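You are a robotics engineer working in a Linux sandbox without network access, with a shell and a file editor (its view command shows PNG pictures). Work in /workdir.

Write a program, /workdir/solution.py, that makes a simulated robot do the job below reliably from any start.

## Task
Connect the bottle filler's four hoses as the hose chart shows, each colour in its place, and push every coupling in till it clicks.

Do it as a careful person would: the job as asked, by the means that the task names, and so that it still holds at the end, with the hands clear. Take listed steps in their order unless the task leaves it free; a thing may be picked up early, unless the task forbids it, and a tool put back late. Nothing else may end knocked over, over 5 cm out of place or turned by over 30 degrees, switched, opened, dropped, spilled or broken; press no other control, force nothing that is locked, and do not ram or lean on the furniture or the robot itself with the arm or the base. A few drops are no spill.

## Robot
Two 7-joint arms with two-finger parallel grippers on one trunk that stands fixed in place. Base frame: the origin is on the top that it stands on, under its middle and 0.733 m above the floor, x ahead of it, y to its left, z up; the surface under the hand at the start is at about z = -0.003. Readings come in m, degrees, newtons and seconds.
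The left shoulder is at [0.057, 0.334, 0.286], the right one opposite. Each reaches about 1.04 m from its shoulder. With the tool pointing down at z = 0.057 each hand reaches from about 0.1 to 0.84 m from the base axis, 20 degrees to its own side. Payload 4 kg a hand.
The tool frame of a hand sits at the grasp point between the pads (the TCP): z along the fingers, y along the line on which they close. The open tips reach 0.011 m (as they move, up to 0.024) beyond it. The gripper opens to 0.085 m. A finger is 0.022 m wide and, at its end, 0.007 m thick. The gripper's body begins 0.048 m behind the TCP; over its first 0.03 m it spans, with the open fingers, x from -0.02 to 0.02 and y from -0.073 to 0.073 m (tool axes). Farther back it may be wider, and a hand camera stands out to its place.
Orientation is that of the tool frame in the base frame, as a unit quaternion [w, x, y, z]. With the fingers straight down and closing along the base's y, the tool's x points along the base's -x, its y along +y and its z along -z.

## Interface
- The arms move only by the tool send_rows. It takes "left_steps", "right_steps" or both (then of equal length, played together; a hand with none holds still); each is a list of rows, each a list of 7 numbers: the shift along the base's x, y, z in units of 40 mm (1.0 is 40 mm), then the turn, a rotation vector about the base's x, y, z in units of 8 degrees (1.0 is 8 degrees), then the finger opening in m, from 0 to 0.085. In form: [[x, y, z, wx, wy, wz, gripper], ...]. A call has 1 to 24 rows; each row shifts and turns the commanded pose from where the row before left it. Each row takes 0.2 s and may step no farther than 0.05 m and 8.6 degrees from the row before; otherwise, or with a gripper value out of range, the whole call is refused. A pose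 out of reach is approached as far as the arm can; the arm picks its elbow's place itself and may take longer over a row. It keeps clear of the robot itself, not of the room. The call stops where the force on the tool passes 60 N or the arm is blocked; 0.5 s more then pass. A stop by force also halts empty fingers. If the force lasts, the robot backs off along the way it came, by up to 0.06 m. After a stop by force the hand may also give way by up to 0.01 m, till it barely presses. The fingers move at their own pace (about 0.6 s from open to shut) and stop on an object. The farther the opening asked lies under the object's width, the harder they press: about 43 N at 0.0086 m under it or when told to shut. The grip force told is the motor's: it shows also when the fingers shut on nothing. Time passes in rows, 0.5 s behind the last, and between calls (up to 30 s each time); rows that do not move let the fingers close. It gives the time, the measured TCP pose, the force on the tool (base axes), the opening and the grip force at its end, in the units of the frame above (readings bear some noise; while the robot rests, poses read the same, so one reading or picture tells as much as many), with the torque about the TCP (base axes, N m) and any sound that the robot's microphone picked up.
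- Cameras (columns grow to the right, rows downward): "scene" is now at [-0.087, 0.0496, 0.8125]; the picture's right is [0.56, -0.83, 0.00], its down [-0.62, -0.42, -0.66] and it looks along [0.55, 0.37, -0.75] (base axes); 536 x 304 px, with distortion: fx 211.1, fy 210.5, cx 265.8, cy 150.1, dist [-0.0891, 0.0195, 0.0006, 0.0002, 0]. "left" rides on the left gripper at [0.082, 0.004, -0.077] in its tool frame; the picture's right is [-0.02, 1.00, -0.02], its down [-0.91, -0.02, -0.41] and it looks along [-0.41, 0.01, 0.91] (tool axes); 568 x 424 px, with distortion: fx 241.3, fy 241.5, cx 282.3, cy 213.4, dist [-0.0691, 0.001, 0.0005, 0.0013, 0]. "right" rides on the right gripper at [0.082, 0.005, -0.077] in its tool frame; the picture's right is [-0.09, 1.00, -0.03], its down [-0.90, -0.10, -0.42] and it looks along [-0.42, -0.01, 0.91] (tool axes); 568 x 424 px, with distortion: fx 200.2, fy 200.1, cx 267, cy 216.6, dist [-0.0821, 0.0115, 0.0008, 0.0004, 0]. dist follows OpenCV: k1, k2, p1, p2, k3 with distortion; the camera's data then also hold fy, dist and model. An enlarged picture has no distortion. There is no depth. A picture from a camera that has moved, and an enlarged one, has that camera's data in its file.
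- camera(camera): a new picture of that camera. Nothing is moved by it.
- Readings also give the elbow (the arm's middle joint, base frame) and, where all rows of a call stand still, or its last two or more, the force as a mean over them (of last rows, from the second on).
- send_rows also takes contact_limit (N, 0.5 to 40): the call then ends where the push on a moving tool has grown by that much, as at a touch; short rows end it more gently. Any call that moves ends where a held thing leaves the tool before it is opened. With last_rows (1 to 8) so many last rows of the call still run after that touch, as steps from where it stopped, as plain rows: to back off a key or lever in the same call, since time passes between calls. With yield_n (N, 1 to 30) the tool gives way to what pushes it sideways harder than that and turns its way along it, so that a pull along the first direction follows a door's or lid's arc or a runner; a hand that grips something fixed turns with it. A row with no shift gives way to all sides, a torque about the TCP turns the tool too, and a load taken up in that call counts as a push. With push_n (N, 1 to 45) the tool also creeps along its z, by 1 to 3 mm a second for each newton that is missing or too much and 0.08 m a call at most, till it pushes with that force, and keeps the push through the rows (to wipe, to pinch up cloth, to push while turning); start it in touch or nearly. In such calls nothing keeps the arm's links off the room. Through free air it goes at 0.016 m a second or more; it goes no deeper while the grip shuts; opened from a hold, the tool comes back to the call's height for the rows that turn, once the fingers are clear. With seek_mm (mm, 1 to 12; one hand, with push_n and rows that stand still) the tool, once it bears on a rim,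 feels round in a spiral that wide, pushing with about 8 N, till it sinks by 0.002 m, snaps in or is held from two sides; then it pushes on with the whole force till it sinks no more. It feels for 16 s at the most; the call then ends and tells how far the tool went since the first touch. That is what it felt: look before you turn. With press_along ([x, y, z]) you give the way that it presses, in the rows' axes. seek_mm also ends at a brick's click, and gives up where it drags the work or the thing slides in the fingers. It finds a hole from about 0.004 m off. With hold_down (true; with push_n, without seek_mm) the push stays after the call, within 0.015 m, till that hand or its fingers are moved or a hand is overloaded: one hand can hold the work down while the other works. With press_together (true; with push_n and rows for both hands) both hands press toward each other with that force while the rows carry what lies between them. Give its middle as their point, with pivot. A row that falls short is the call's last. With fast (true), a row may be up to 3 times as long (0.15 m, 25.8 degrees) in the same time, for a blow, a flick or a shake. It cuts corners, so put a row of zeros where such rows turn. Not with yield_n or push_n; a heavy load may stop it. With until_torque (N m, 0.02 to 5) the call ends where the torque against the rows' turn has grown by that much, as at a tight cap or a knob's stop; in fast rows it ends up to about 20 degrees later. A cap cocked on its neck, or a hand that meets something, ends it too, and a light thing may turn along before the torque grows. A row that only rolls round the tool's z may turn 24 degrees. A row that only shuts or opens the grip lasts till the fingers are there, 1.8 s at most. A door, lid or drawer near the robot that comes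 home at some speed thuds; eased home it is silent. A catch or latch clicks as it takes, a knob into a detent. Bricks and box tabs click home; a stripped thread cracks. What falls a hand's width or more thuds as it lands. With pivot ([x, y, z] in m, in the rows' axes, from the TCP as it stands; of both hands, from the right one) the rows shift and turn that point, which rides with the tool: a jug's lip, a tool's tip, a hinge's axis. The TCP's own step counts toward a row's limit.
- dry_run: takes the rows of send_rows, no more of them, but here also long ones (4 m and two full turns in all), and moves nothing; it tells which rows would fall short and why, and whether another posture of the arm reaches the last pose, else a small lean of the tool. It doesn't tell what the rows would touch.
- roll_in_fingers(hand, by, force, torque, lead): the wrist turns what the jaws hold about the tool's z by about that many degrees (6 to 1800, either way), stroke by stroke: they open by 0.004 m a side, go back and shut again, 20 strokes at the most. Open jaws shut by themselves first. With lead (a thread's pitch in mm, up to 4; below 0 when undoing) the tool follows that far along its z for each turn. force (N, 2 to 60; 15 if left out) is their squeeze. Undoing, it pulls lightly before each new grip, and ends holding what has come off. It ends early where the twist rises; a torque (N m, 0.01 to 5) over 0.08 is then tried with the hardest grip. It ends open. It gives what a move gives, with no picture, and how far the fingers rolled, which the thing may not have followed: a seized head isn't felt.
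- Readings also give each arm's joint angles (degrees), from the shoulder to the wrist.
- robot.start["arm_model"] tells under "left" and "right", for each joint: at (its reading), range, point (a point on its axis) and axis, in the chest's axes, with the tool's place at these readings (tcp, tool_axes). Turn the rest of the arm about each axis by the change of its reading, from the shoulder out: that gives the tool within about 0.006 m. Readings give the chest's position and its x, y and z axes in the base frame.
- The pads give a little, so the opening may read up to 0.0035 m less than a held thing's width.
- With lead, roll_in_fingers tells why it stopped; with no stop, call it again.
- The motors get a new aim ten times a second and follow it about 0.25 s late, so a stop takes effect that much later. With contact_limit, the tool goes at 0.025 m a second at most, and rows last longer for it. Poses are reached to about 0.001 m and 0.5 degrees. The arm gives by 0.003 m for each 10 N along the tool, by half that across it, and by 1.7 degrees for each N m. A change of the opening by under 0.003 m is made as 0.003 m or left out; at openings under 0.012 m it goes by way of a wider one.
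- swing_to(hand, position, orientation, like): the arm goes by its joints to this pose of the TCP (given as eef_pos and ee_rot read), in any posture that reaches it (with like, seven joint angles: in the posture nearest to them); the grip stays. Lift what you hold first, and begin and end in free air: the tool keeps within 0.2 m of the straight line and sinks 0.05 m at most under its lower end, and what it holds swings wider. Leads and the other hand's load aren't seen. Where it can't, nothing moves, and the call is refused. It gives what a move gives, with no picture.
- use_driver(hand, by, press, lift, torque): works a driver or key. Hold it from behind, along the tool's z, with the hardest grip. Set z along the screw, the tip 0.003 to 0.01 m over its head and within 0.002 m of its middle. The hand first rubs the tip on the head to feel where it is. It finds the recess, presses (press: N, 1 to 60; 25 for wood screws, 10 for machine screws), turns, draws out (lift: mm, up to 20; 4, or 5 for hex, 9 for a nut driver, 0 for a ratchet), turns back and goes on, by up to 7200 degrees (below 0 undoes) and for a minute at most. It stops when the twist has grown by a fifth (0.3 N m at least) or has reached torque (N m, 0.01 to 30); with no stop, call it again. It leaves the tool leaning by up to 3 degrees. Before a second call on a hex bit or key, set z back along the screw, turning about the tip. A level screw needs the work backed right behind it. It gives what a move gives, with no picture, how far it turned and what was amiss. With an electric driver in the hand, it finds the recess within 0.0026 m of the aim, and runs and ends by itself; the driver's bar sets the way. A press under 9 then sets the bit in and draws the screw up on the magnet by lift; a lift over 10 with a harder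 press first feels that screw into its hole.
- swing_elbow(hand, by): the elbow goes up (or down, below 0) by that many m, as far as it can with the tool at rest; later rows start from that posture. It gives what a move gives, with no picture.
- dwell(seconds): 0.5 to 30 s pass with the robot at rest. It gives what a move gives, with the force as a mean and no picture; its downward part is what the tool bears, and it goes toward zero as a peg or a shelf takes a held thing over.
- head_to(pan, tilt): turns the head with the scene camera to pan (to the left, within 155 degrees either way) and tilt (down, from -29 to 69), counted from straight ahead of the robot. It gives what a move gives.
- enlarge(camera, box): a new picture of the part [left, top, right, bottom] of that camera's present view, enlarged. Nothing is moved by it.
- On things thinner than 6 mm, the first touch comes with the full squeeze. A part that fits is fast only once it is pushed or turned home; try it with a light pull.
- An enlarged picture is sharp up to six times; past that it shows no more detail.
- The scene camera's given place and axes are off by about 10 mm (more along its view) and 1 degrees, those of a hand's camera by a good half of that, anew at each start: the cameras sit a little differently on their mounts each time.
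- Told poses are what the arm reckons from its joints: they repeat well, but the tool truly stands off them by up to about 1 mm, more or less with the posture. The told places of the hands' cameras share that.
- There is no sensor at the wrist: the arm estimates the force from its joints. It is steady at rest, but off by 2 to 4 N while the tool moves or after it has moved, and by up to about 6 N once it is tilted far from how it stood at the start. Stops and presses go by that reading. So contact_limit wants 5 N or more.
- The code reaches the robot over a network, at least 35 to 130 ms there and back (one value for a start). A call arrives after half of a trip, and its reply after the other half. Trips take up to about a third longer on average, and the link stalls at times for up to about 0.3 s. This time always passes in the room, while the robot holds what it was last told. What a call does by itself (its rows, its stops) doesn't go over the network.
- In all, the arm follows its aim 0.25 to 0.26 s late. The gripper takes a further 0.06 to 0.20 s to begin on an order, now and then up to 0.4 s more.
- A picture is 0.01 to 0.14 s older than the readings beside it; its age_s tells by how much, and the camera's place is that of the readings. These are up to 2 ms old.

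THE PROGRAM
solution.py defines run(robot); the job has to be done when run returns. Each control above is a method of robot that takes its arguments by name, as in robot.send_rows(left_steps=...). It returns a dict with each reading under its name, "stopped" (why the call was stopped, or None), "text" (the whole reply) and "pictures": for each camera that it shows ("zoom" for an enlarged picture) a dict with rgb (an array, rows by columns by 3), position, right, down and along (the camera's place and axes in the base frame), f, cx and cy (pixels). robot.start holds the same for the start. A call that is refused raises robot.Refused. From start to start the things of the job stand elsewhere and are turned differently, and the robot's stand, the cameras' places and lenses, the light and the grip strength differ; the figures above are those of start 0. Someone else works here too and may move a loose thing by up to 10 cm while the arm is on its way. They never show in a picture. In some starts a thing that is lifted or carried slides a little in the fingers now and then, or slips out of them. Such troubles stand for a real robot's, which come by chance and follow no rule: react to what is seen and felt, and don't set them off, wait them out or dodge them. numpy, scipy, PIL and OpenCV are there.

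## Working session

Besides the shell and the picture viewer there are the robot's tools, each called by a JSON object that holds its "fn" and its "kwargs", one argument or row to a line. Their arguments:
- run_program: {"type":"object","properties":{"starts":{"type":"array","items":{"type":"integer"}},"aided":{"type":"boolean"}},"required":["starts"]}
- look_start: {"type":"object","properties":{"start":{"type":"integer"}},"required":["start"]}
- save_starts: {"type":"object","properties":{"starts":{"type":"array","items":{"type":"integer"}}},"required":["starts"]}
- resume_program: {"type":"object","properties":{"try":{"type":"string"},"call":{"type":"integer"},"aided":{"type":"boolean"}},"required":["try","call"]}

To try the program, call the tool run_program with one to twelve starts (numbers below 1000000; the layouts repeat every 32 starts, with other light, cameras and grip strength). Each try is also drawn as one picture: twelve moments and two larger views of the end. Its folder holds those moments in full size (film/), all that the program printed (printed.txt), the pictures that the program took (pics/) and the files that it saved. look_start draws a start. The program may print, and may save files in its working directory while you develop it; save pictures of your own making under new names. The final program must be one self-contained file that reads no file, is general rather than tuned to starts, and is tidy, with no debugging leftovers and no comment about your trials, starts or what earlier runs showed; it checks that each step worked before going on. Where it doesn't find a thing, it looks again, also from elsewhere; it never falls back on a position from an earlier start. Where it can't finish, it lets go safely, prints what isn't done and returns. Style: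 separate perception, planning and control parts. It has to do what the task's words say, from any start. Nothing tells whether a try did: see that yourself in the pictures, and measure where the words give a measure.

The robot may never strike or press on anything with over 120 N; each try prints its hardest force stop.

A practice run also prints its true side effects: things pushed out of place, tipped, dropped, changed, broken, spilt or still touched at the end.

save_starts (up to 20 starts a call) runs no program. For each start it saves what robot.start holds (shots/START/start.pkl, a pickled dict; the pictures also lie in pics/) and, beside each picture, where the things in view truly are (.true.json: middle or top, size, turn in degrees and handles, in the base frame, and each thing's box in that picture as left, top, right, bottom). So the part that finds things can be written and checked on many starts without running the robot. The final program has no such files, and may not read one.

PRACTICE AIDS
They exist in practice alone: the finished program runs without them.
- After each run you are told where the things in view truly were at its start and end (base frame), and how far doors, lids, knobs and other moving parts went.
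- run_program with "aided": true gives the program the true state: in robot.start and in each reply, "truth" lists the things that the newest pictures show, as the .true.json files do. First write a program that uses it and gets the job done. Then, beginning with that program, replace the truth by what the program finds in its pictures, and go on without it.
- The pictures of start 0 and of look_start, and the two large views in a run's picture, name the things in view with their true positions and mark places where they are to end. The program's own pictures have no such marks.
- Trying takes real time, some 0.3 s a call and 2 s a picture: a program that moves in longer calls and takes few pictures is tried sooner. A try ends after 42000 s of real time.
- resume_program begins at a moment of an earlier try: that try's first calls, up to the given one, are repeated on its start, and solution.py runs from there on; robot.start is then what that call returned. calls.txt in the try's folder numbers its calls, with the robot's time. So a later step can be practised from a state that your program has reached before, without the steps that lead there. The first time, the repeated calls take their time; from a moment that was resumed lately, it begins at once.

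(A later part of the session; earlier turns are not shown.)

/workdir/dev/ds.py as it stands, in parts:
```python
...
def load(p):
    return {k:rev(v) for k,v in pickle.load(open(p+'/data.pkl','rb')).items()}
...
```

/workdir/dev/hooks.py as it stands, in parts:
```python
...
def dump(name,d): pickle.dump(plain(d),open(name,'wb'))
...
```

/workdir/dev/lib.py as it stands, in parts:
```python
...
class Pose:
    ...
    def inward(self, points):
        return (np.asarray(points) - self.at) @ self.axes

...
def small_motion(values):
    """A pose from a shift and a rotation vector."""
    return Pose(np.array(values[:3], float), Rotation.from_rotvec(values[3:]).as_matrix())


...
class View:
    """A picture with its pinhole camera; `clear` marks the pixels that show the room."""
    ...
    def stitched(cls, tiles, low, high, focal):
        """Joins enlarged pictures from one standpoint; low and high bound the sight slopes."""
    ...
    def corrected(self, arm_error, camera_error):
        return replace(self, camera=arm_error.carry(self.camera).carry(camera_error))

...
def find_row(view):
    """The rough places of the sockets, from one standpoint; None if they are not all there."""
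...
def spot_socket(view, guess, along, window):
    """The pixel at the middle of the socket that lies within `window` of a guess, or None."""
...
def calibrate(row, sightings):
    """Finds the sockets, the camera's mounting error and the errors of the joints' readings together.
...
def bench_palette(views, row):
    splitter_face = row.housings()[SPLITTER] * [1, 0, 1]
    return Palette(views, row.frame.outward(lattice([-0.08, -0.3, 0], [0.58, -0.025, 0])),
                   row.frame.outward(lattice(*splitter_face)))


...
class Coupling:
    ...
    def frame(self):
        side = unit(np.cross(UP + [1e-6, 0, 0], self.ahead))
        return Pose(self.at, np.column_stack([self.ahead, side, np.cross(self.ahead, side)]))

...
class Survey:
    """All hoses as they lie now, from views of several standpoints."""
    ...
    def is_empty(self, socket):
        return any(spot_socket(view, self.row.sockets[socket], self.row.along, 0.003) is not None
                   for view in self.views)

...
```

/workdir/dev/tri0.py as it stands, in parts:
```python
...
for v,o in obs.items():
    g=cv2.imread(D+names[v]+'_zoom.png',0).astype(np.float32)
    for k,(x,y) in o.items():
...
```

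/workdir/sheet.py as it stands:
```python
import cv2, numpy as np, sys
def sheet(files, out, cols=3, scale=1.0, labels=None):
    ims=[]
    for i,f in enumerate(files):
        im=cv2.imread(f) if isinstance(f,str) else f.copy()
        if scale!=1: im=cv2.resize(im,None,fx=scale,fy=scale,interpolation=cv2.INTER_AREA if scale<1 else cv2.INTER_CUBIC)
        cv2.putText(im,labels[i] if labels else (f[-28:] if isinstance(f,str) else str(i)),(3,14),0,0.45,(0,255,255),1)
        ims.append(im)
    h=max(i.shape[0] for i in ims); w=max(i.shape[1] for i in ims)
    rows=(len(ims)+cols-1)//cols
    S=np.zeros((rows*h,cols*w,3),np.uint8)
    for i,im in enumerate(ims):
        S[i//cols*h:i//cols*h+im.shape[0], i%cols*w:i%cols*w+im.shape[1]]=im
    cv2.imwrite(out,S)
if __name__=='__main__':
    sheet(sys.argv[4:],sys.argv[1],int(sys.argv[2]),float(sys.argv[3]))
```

```bash
cd /workdir && ls runs/027_start338/pics/*.png | sed 's/.*\///; s/_zoom.png//' | tr '\n' ' ' | fold -w 220; echo; cat dev/plans.py; cat dev/surv.py; cat dev/multi.py
```

```text
000_left.png 000_right.png 000_scene.png 007 008 009 014 015 020 025 030 035 040 041 046 051 055 061 062 063 064 069 070 071 072 077 078 079 080 087 105 106 107 108 113 114 115 116 117 118 123 124 125 126 145 146 147 148
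 152 153 154 155 160 161 162 163 170 185 186 187 188 192 193 194 195 196 197 202 203 204 205 212 226 227 228 229 234 235 236 237 241 242 243 244 262 263 264 265 269 270 271 272 277 278 279 280 298 299 300 301 305 306 307
 308 313 314 315 316 323 337 338 339 340 345 346 347 348 352 353 354 355 362 369 383 384 385 386 391 392 393 394 398 399 400 401 416 417 418 419 423 424 425 426 427 428 433 434 435 436 443 449 466 467 468 469 474 475 476
 477 478 479 483 484 485 486 493 499 514 515 516 517 521 522 523 524 525 526 530 531 532 533 541 548 563 564 565 566 570 571 572 573 574 575 579 580 581 582 588 602 603 604 605 609 610 611 612 613 614 618 619 620 621 627
 634 647 648 649 650 654 655 656 657 658 659 663 664 665 666 673 680 694 695 696 697 702 703 704 705 706 707 711 712 713 714 718 719 720 721 725 726 727 728 732 733 734 735 739 740 741 742 746 747 748 749 750 751 756 757
 758 759 
from ds import *
import time
# usage: plans.py run step...
st=pickle.load(open('/workdir/shots/0/start.pkl','rb'))
def planner(run,k):
    D=load('/workdir/runs/'+run); row=Row(D['sockets'])
    V=D['surveys'] if 'surveys' in D else [D['survey']]
    S=Survey(V[k],bench_palette(V[0],row),row); s=D['states'][k] if 'states' in D else dict(filled=set(),clicked=set())
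    return Planner(Kinematics(D['side'],st),row,CHART,S,Progress(s['filled'],s['clicked'],[],[])),S,row
if __name__=='__main__':
  for run in sorted(glob.glob('/workdir/runs/'+sys.argv[1])):
    for k in map(int,sys.argv[2:]):
        try: P,S,row=planner(run.split('/')[-1],k)
        except KeyError: continue
        t=time.time(); M=P.moves()
        print(run[-3:],k,'%.1fs'%(time.time()-t),'T%.1f'%P.outlook.trouble(),' '.join(a[0]+'/'+b[0] for a,b in sorted(P.outlook.stacked) if P.outlook.lies[a].plugged<2),'::',' | '.join(mv(m,row)+('*' if P.motions.kinematics.posture(m.poses)[0][5]*P.motions.kinematics.sign<0 else '')+(str(np.rint(row.frame.inward([m.grip.pose.at,m.route[-1].at])[:,:2]*100).astype(int).ravel()) if m.kind in('shift','drag') else '') for m in M[:3]))
from ds import *
# usage: surv.py run view step...
D=load('/workdir/runs/'+sys.argv[1]); row=Row(D['sockets'])
ims=[];L=[]
for k in map(int,sys.argv[3:]):
    for w in sys.argv[2]:
        if w=='p': im=plan_picture(Survey(D['surveys'][k],bench_palette(D['surveys'][0],row),row),row,700)
        else:
            im=bgr(D['surveys'][k][int(w)])[::-1,::-1]; s=min(750/im.shape[1],504/im.shape[0]); im=cv2.resize(im,None,fx=s,fy=s,interpolation=cv2.INTER_AREA)
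        ims.append(im); L.append(f'S{k} {w}')
sheet(ims,'/workdir/tmp/b.png',2,1.0,L)
from ds import *
# usage: multi.py run:step:view ...
ims=[];L=[]
for a in sys.argv[1:]:
    r,k,w=(a+':0').split(':')[:3]; k=int(k); r=r.replace('_','_start') if 'start' not in r else r
    D=load('/workdir/runs/'+r); row=Row(D['sockets'])
    if w=='p': im=plan_picture(Survey(D['surveys'][k],bench_palette(D['surveys'][0],row),row),row,660)
    else:
        im=bgr(D['surveys'][k][int(w)])[::-1,::-1]; s=min(600/im.shape[1],400/im.shape[0]); im=cv2.resize(im,None,fx=s,fy=s,interpolation=cv2.INTER_AREA)
    ims.append(im); L.append(a)
sheet(ims,'/workdir/tmp/b.png',min(3,len(ims)),1.0,L)
```

```bash
cd /workdir && cat dev/ds.py | head -80; cat runs/027_start338/pics/061_zoom.json
```

```text
import sys,pickle,glob
sys.path[:0]=['/workdir','/workdir/dev']
from lib import *
from sheet import sheet
np.set_printoptions(precision=4,suppress=True,linewidth=170)
def rev(x):
    if isinstance(x,dict) and 'ahead' in x: return Coupling(**x)
    if isinstance(x,dict) and 'pose' in x: return Pose(x['at'],x['axes'])
    if isinstance(x,dict) and 'view' in x: return {k:rev(v) for k,v in x.items()}
    if isinstance(x,dict) and 'rgb' in x: return View(np.ascontiguousarray(cv2.imdecode(x['rgb'],-1)[...,::(-1 if 'jpg' in x else 1)]),cv2.imdecode(x['clear'],-1),Pose(x['at'],x['axes']),x['f'],x['c'])
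    if isinstance(x,list): return [rev(y) for y in x]
    return x
def load(p):
    return {k:rev(v) for k,v in pickle.load(open(p+'/data.pkl','rb')).items()}
def bgr(v): return np.ascontiguousarray(v.rgb[...,::-1])
BGR=dict(red=(0,0,255),blue=(255,120,0),yellow=(0,220,255),green=(0,200,0))
def plan_picture(S,row,k=900):
    im=np.full((int(0.72*k),int(0.9*k),3),40,np.uint8)
    P=lambda p:(int((p[0]+0.2)*k),int((0.08-p[1])*k)); Q=lambda p:(int((p[0]+0.2)*k),int((0.66-p[2])*k))
    for lo,hi in row.housings(): cv2.rectangle(im,P(lo),P(hi),(150,150,150))
    for s in row.frame.inward(row.sockets): cv2.circle(im,P(s),3,(255,255,255))
    cv2.line(im,Q([-1,0,0]),Q([1,0,0]),(120,120,120)); cv2.line(im,P([-1,-.31]),P([1,-.31]),(80,80,80))
    for c in COLOURS:
        for p in row.frame.inward(S.points[c]): cv2.circle(im,P(p),1,BGR[c],-1); cv2.circle(im,Q(p),1,BGR[c],-1)
    for c in S.couplings:
        a,b=row.frame.inward([c.at,c.at+0.035*c.ahead])
        for F in (P,Q): cv2.circle(im,F(a),int(.008*k),BGR[c.colour]); cv2.line(im,F(a),F(b),(255,255,255))
    return im
CHART=('red','red','blue','blue','yellow','green','green','yellow')
def mv(m,row):
    p=row.frame.inward(m.coupling.at)*100
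    return f"{m.kind[:2]} {m.coupling.colour[0]}({p[0]:.0f},{p[1]:.0f}){m.socket if m.socket>=0 else ''} c{m.cost:.1f} g{m.grip.cost:.1f}"
{"position": [0.6456, -0.3119, 0.3578], "right": [-0.9761, -0.2166, 0.0179], "down": [-0.1611, 0.7766, 0.6091], "along": [-0.1459, 0.5916, -0.7929], "f": 425.4, "cx": 531.2, "cy": 501.8, "age_s": 0.023}
```

```bash
cd /workdir && cat > dev/rebuild.py <<'E'
# usage: rebuild.py RUN  -> RUN/data.pkl from the pics of a clean run (no joint calibration, no states)
from ds import *
import json,os,re
run='/workdir/runs/'+sys.argv[1]
tiles=[]
for p in sorted(glob.glob(run+'/pics/*_zoom.png'),key=lambda p:int(os.path.basename(p).split('_')[0])):
    t=json.load(open(p[:-3]+'json')); t['rgb']=cv2.imread(p)[...,::-1]; t['n']=int(os.path.basename(p).split('_')[0]); tiles.append(t)
groups=[]
for t in tiles:
    if groups and t['n']==groups[-1][-1]['n']+1: groups[-1].append(t)
    else: groups.append([t])
def view(g,f):
    lo=np.min([[-t['cx']/t['f'],-t['cy']/t['f']] for t in g],0); hi=np.max([[(t['rgb'].shape[1]-t['cx'])/t['f'],(t['rgb'].shape[0]-t['cy'])/t['f']] for t in g],0)
    return View.stitched(g,lo,hi,f)
row=None;i=0
while row is None: row=find_row(view(groups[i],600)); i+=1
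none=small_motion(np.zeros(6)); err=none; S=[]
for g in groups[i:i+8]:
    told=view(g,520); v=told.corrected(none,err)
    for n,s in enumerate(row.sockets):
        p=spot_socket(v,s,row.along,0.022)
        if p is not None: S.append((told,np.zeros((7,6)),n,p))
    row,err,_,miss=calibrate(row,S)
print('miss',miss,row.frame.at,row.scale)
rest=[g for g in groups[i+9:] if len(g)>1]
def plain(x): return dict(rgb=cv2.imencode('.png',x.rgb)[1],clear=cv2.imencode('.png',x.clear)[1],at=x.camera.at,axes=x.camera.axes,f=x.focal,c=x.centre)
surveys=[[view(g,480).corrected(none,err) for g in rest[k:k+3]] for k in range(0,len(rest)-2,3)]
pal=bench_palette(surveys[0],row); states=[]
for k,V in enumerate(surveys):
    s=Survey(V,pal,row)
    filled={n for n in range(8) if not s.is_empty(n)}
    states.append(dict(filled=filled,clicked=set(filled)))
    print(k,rest[3*k][0]['n'],sorted(filled),' '.join(f"{c.colour[0]}{tuple(int(x) for x in np.rint(row.frame.inward(c.at)*100))}".replace(' ','') for c in s.couplings if row.frame.inward(c.at)[1]<-.03 or row.frame.inward(c.at)[2]<.03))
pickle.dump(dict(surveys=[[plain(v) for v in V] for V in surveys],states=states,sockets=row.sockets,side='right' if row.sockets[:,1].mean()<.28 else 'left'),open(run+'/data.pkl','wb'))
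E
cd dev && python rebuild.py 027_start338
```

```text
miss 0.00012719088756546693 [ 0.2818  0.0363 -0.0083] 0.966130954887007
0 61 [] r(-5,-31,1) r(28,-18,1) b(38,-26,1) b(4,-17,1) y(37,-5,1) y(2,-11,1) g(10,-5,1) g(45,-10,1)
1 105 [] r(-5,-31,1) r(28,-18,1) b(38,-26,1) b(4,-17,1) y(54,-26,1) y(20,-14,1) g(58,-19,1) g(24,-14,1)
2 145 [] r(28,-18,1) r(-5,-31,1) b(38,-26,1) b(4,-17,1) y(48,-19,1) y(13,-15,1) g(49,-7,1) g(16,-14,1)
3 185 [] r(28,-18,1) r(-5,-31,1) b(38,-26,1) b(4,-17,1) y(50,-17,1) y(15,-15,1) g(53,-13,1) g(18,-14,1)
4 226 [] r(-5,-31,1) r(28,-18,1) b(38,-26,1) b(4,-17,1) y(54,-21,1) y(19,-15,1) g(57,-13,1) g(22,-14,1)
5 262 [] r(28,-18,1) r(-5,-31,1) b(38,-26,1) b(4,-17,1) y(38,-14,1) y(3,-9,1) g(6,-8,1) g(41,-14,1)
6 298 [] r(28,-18,1) r(-5,-31,1) b(38,-26,1) b(4,-17,1) y(53,-8,1) y(18,-9,1) g(55,-17,1) g(21,-7,1)
7 337 [] r(29,-26,1) r(-4,-32,-3) b(38,-26,1) b(4,-17,1) y(53,-8,1) y(18,-9,1) g(55,-17,1) g(21,-7,1)
8 383 [6] r(29,-26,1) r(-4,-32,-3) b(38,-26,1) b(4,-17,1) y(53,-9,1) y(18,-10,1) g(17,-6,1)
9 416 [6] r(29,-26,1) r(-5,-32,-3) b(38,-26,1) b(4,-17,1) y(54,-9,1) y(18,-10,1) g(17,-6,1)
10 466 [5, 6] r(29,-26,1) r(-5,-32,-3) b(38,-26,1) b(4,-17,1) y(53,-9,1) y(18,-10,1)
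11 514 [5, 6, 7] r(29,-26,1) r(-5,-32,-3) b(38,-26,1) b(4,-17,1) y(25,-20,1)
12 563 [4, 5, 6, 7] r(29,-26,1) r(-5,-32,-3) b(38,-26,1) b(4,-17,1)
13 602 [4, 5, 6, 7] b(38,-26,1) b(4,-16,1)
14 647 [2, 4, 5, 6, 7] b(36,-28,1)
15 694 [2, 3, 4, 5, 6, 7] 
16 718 [2, 3, 4, 5, 6, 7] 
17 739 [2, 3, 4, 5, 6, 7] 
```

```bash
cd /workdir/dev && python multi.py 027_338:0 027_338:1 027_338:2 027_338:3 027_338:4 027_338:5 027_338:6 027_338:7 027_338:8 027_338:12 027_338:12:2 027_338:13 && python plans.py 027_start338 0 1 2 3 4 5 6 7 12
```

```text
338 0 6.7s T7.6 g/y r/b :: sh y(37,-5) c6.2 g0.5[ 36  -6  52 -26] | dr y(37,-5) c6.3 g0.4[ 31  -8  48 -24] | pl g(45,-10)6 c6.5 g0.0
338 1 9.5s T14.2 g/y r/b y/g :: dr g(58,-19) c6.7 g0.4[ 52 -20  47 -13] | sh g(24,-14) c8.9 g2.5[ 25 -13  19 -12] | sh g(24,-14) c9.4 g3.5[ 25 -14  12  -8]
338 2 5.6s T10.7 g/y r/b y/g :: sh g(49,-7) c6.6 g0.0[ 48  -7  52 -13] | pl r(-5,-31)0 c12.1 g0.1 | pl b(4,-17)2 c14.8 g0.0
338 3 5.6s T9.3 g/y r/b y/g :: sh y(50,-17) c5.9 g0.0[ 49 -17  52 -21] | pl r(-5,-31)0 c10.7 g0.1 | pl b(4,-17)2 c13.5 g0.0
338 4 5.3s T9.9 g/y r/b y/g :: sh g(57,-13) c6.1 g0.2[ 55 -13  52  -8] | sh g(22,-14) c9.7 g3.7[ 23 -14   8  -8] | sh g(22,-14) c9.8 g3.7[ 23 -14   0  -8]
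338 5 13.8s T14.6 g/y r/b y/g :: dr y(38,-14) c8.1 g0.4[ 32 -14  47  -8] | dr y(38,-14) c8.4 g0.4[ 32 -14  48 -24] | dr g(41,-14) c8.5 g0.6[ 33 -11  45 -22]
338 6 5.4s T4.5 g/y r/b :: sh r(28,-18) c3.2 g0.0[ 27 -19  28 -26] | pl g(55,-17)6 c5.2 g0.0 | pl r(-5,-31)0 c6.0 g0.1
338 7 9.7s T3.4 g/y :: sh g(55,-17) c3.9 g0.0[ 54 -16  49 -21] | pl g(55,-17)6 c4.0 g0.0 | dr r(-4,-32) c4.0 g0.7[  0 -31   1 -26]
338 12 6.1s T6.0  :: dr r(-5,-32) c2.5 g0.7[  1 -31   1 -26] | pl b(4,-17)2 c6.3 g0.0 | pl b(38,-26)3 c8.0 g0.0
```

View /workdir/tmp/b.png

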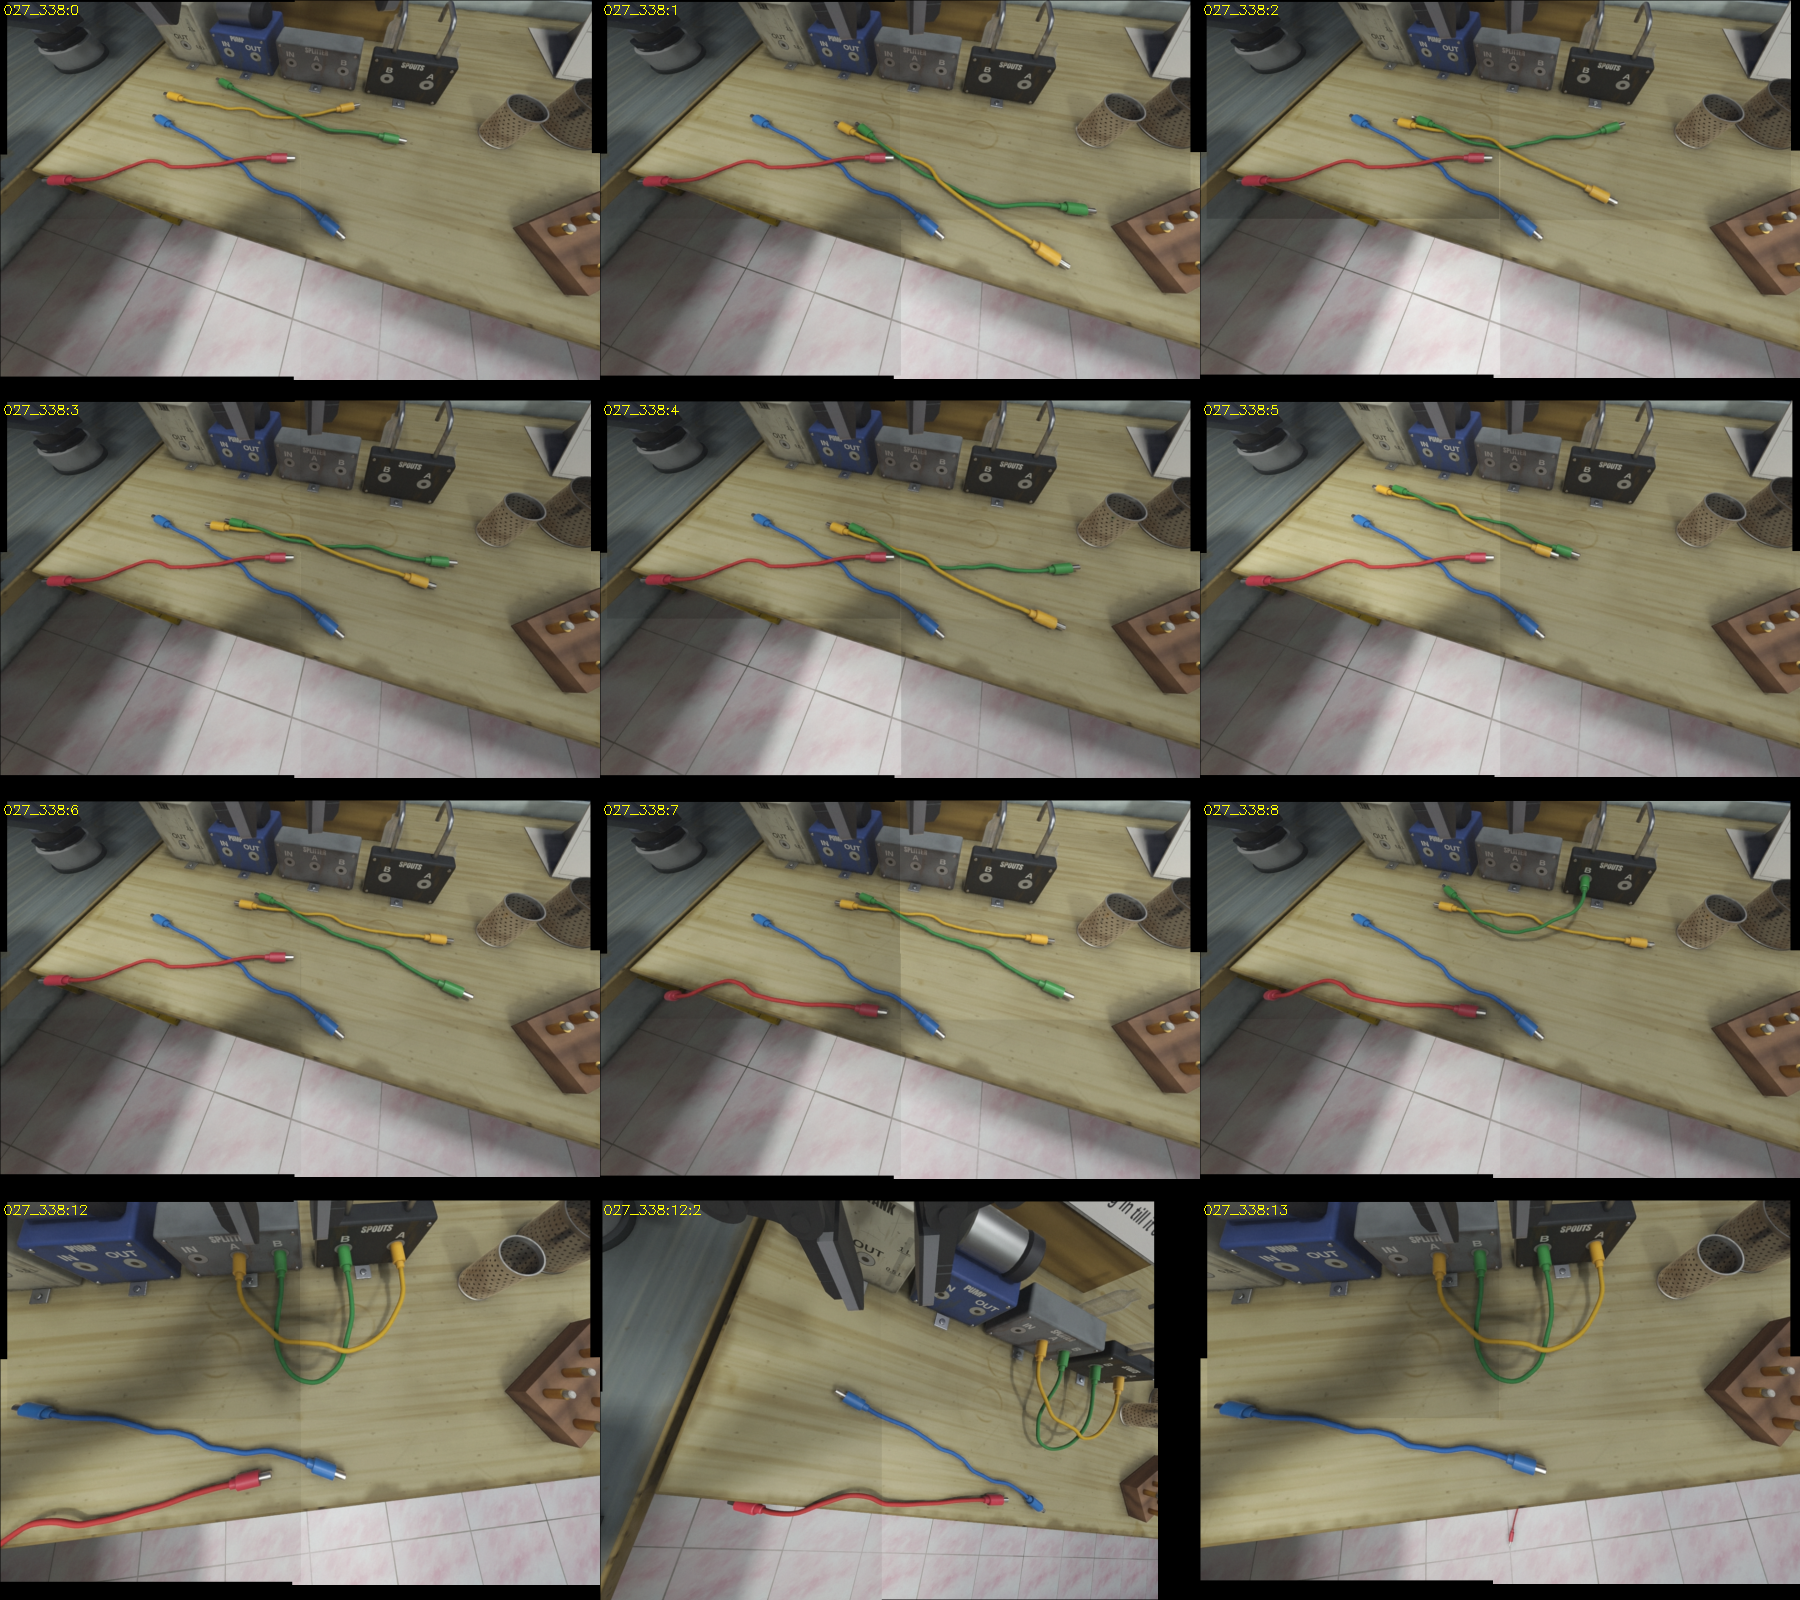

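```bash
cd /workdir && cat runs/027_start338/pics/588_zoom.json && python - <<'E'
import cv2, numpy as np
d='runs/027_start338/'
a=cv2.imread(d+'film/09_846s.png'); b=cv2.imread(d+'pics/588_zoom.png')
print(a.shape,b.shape)
a=cv2.resize(a,None,fx=2,fy=2); b=cv2.resize(b,None,fx=a.shape[0]/b.shape[0]*.6,fy=a.shape[0]/b.shape[0]*.6)
c=np.zeros((a.shape[0],b.shape[1],3),np.uint8); c[:b.shape[0]]=b
cv2.imwrite('tmp/f338.png',np.hstack([a,c]))
E
```

```text
{"position": [0.448, -0.2501, 0.104], "right": [0.0288, 0.9992, 0.0249], "down": [0.6973, -0.038, 0.7157], "along": [0.7161, -0.0032, -0.6979], "f": 772.1, "cx": 209.4, "cy": 198.1, "age_s": 0.023}(400, 640, 3) (421, 568, 3)
```

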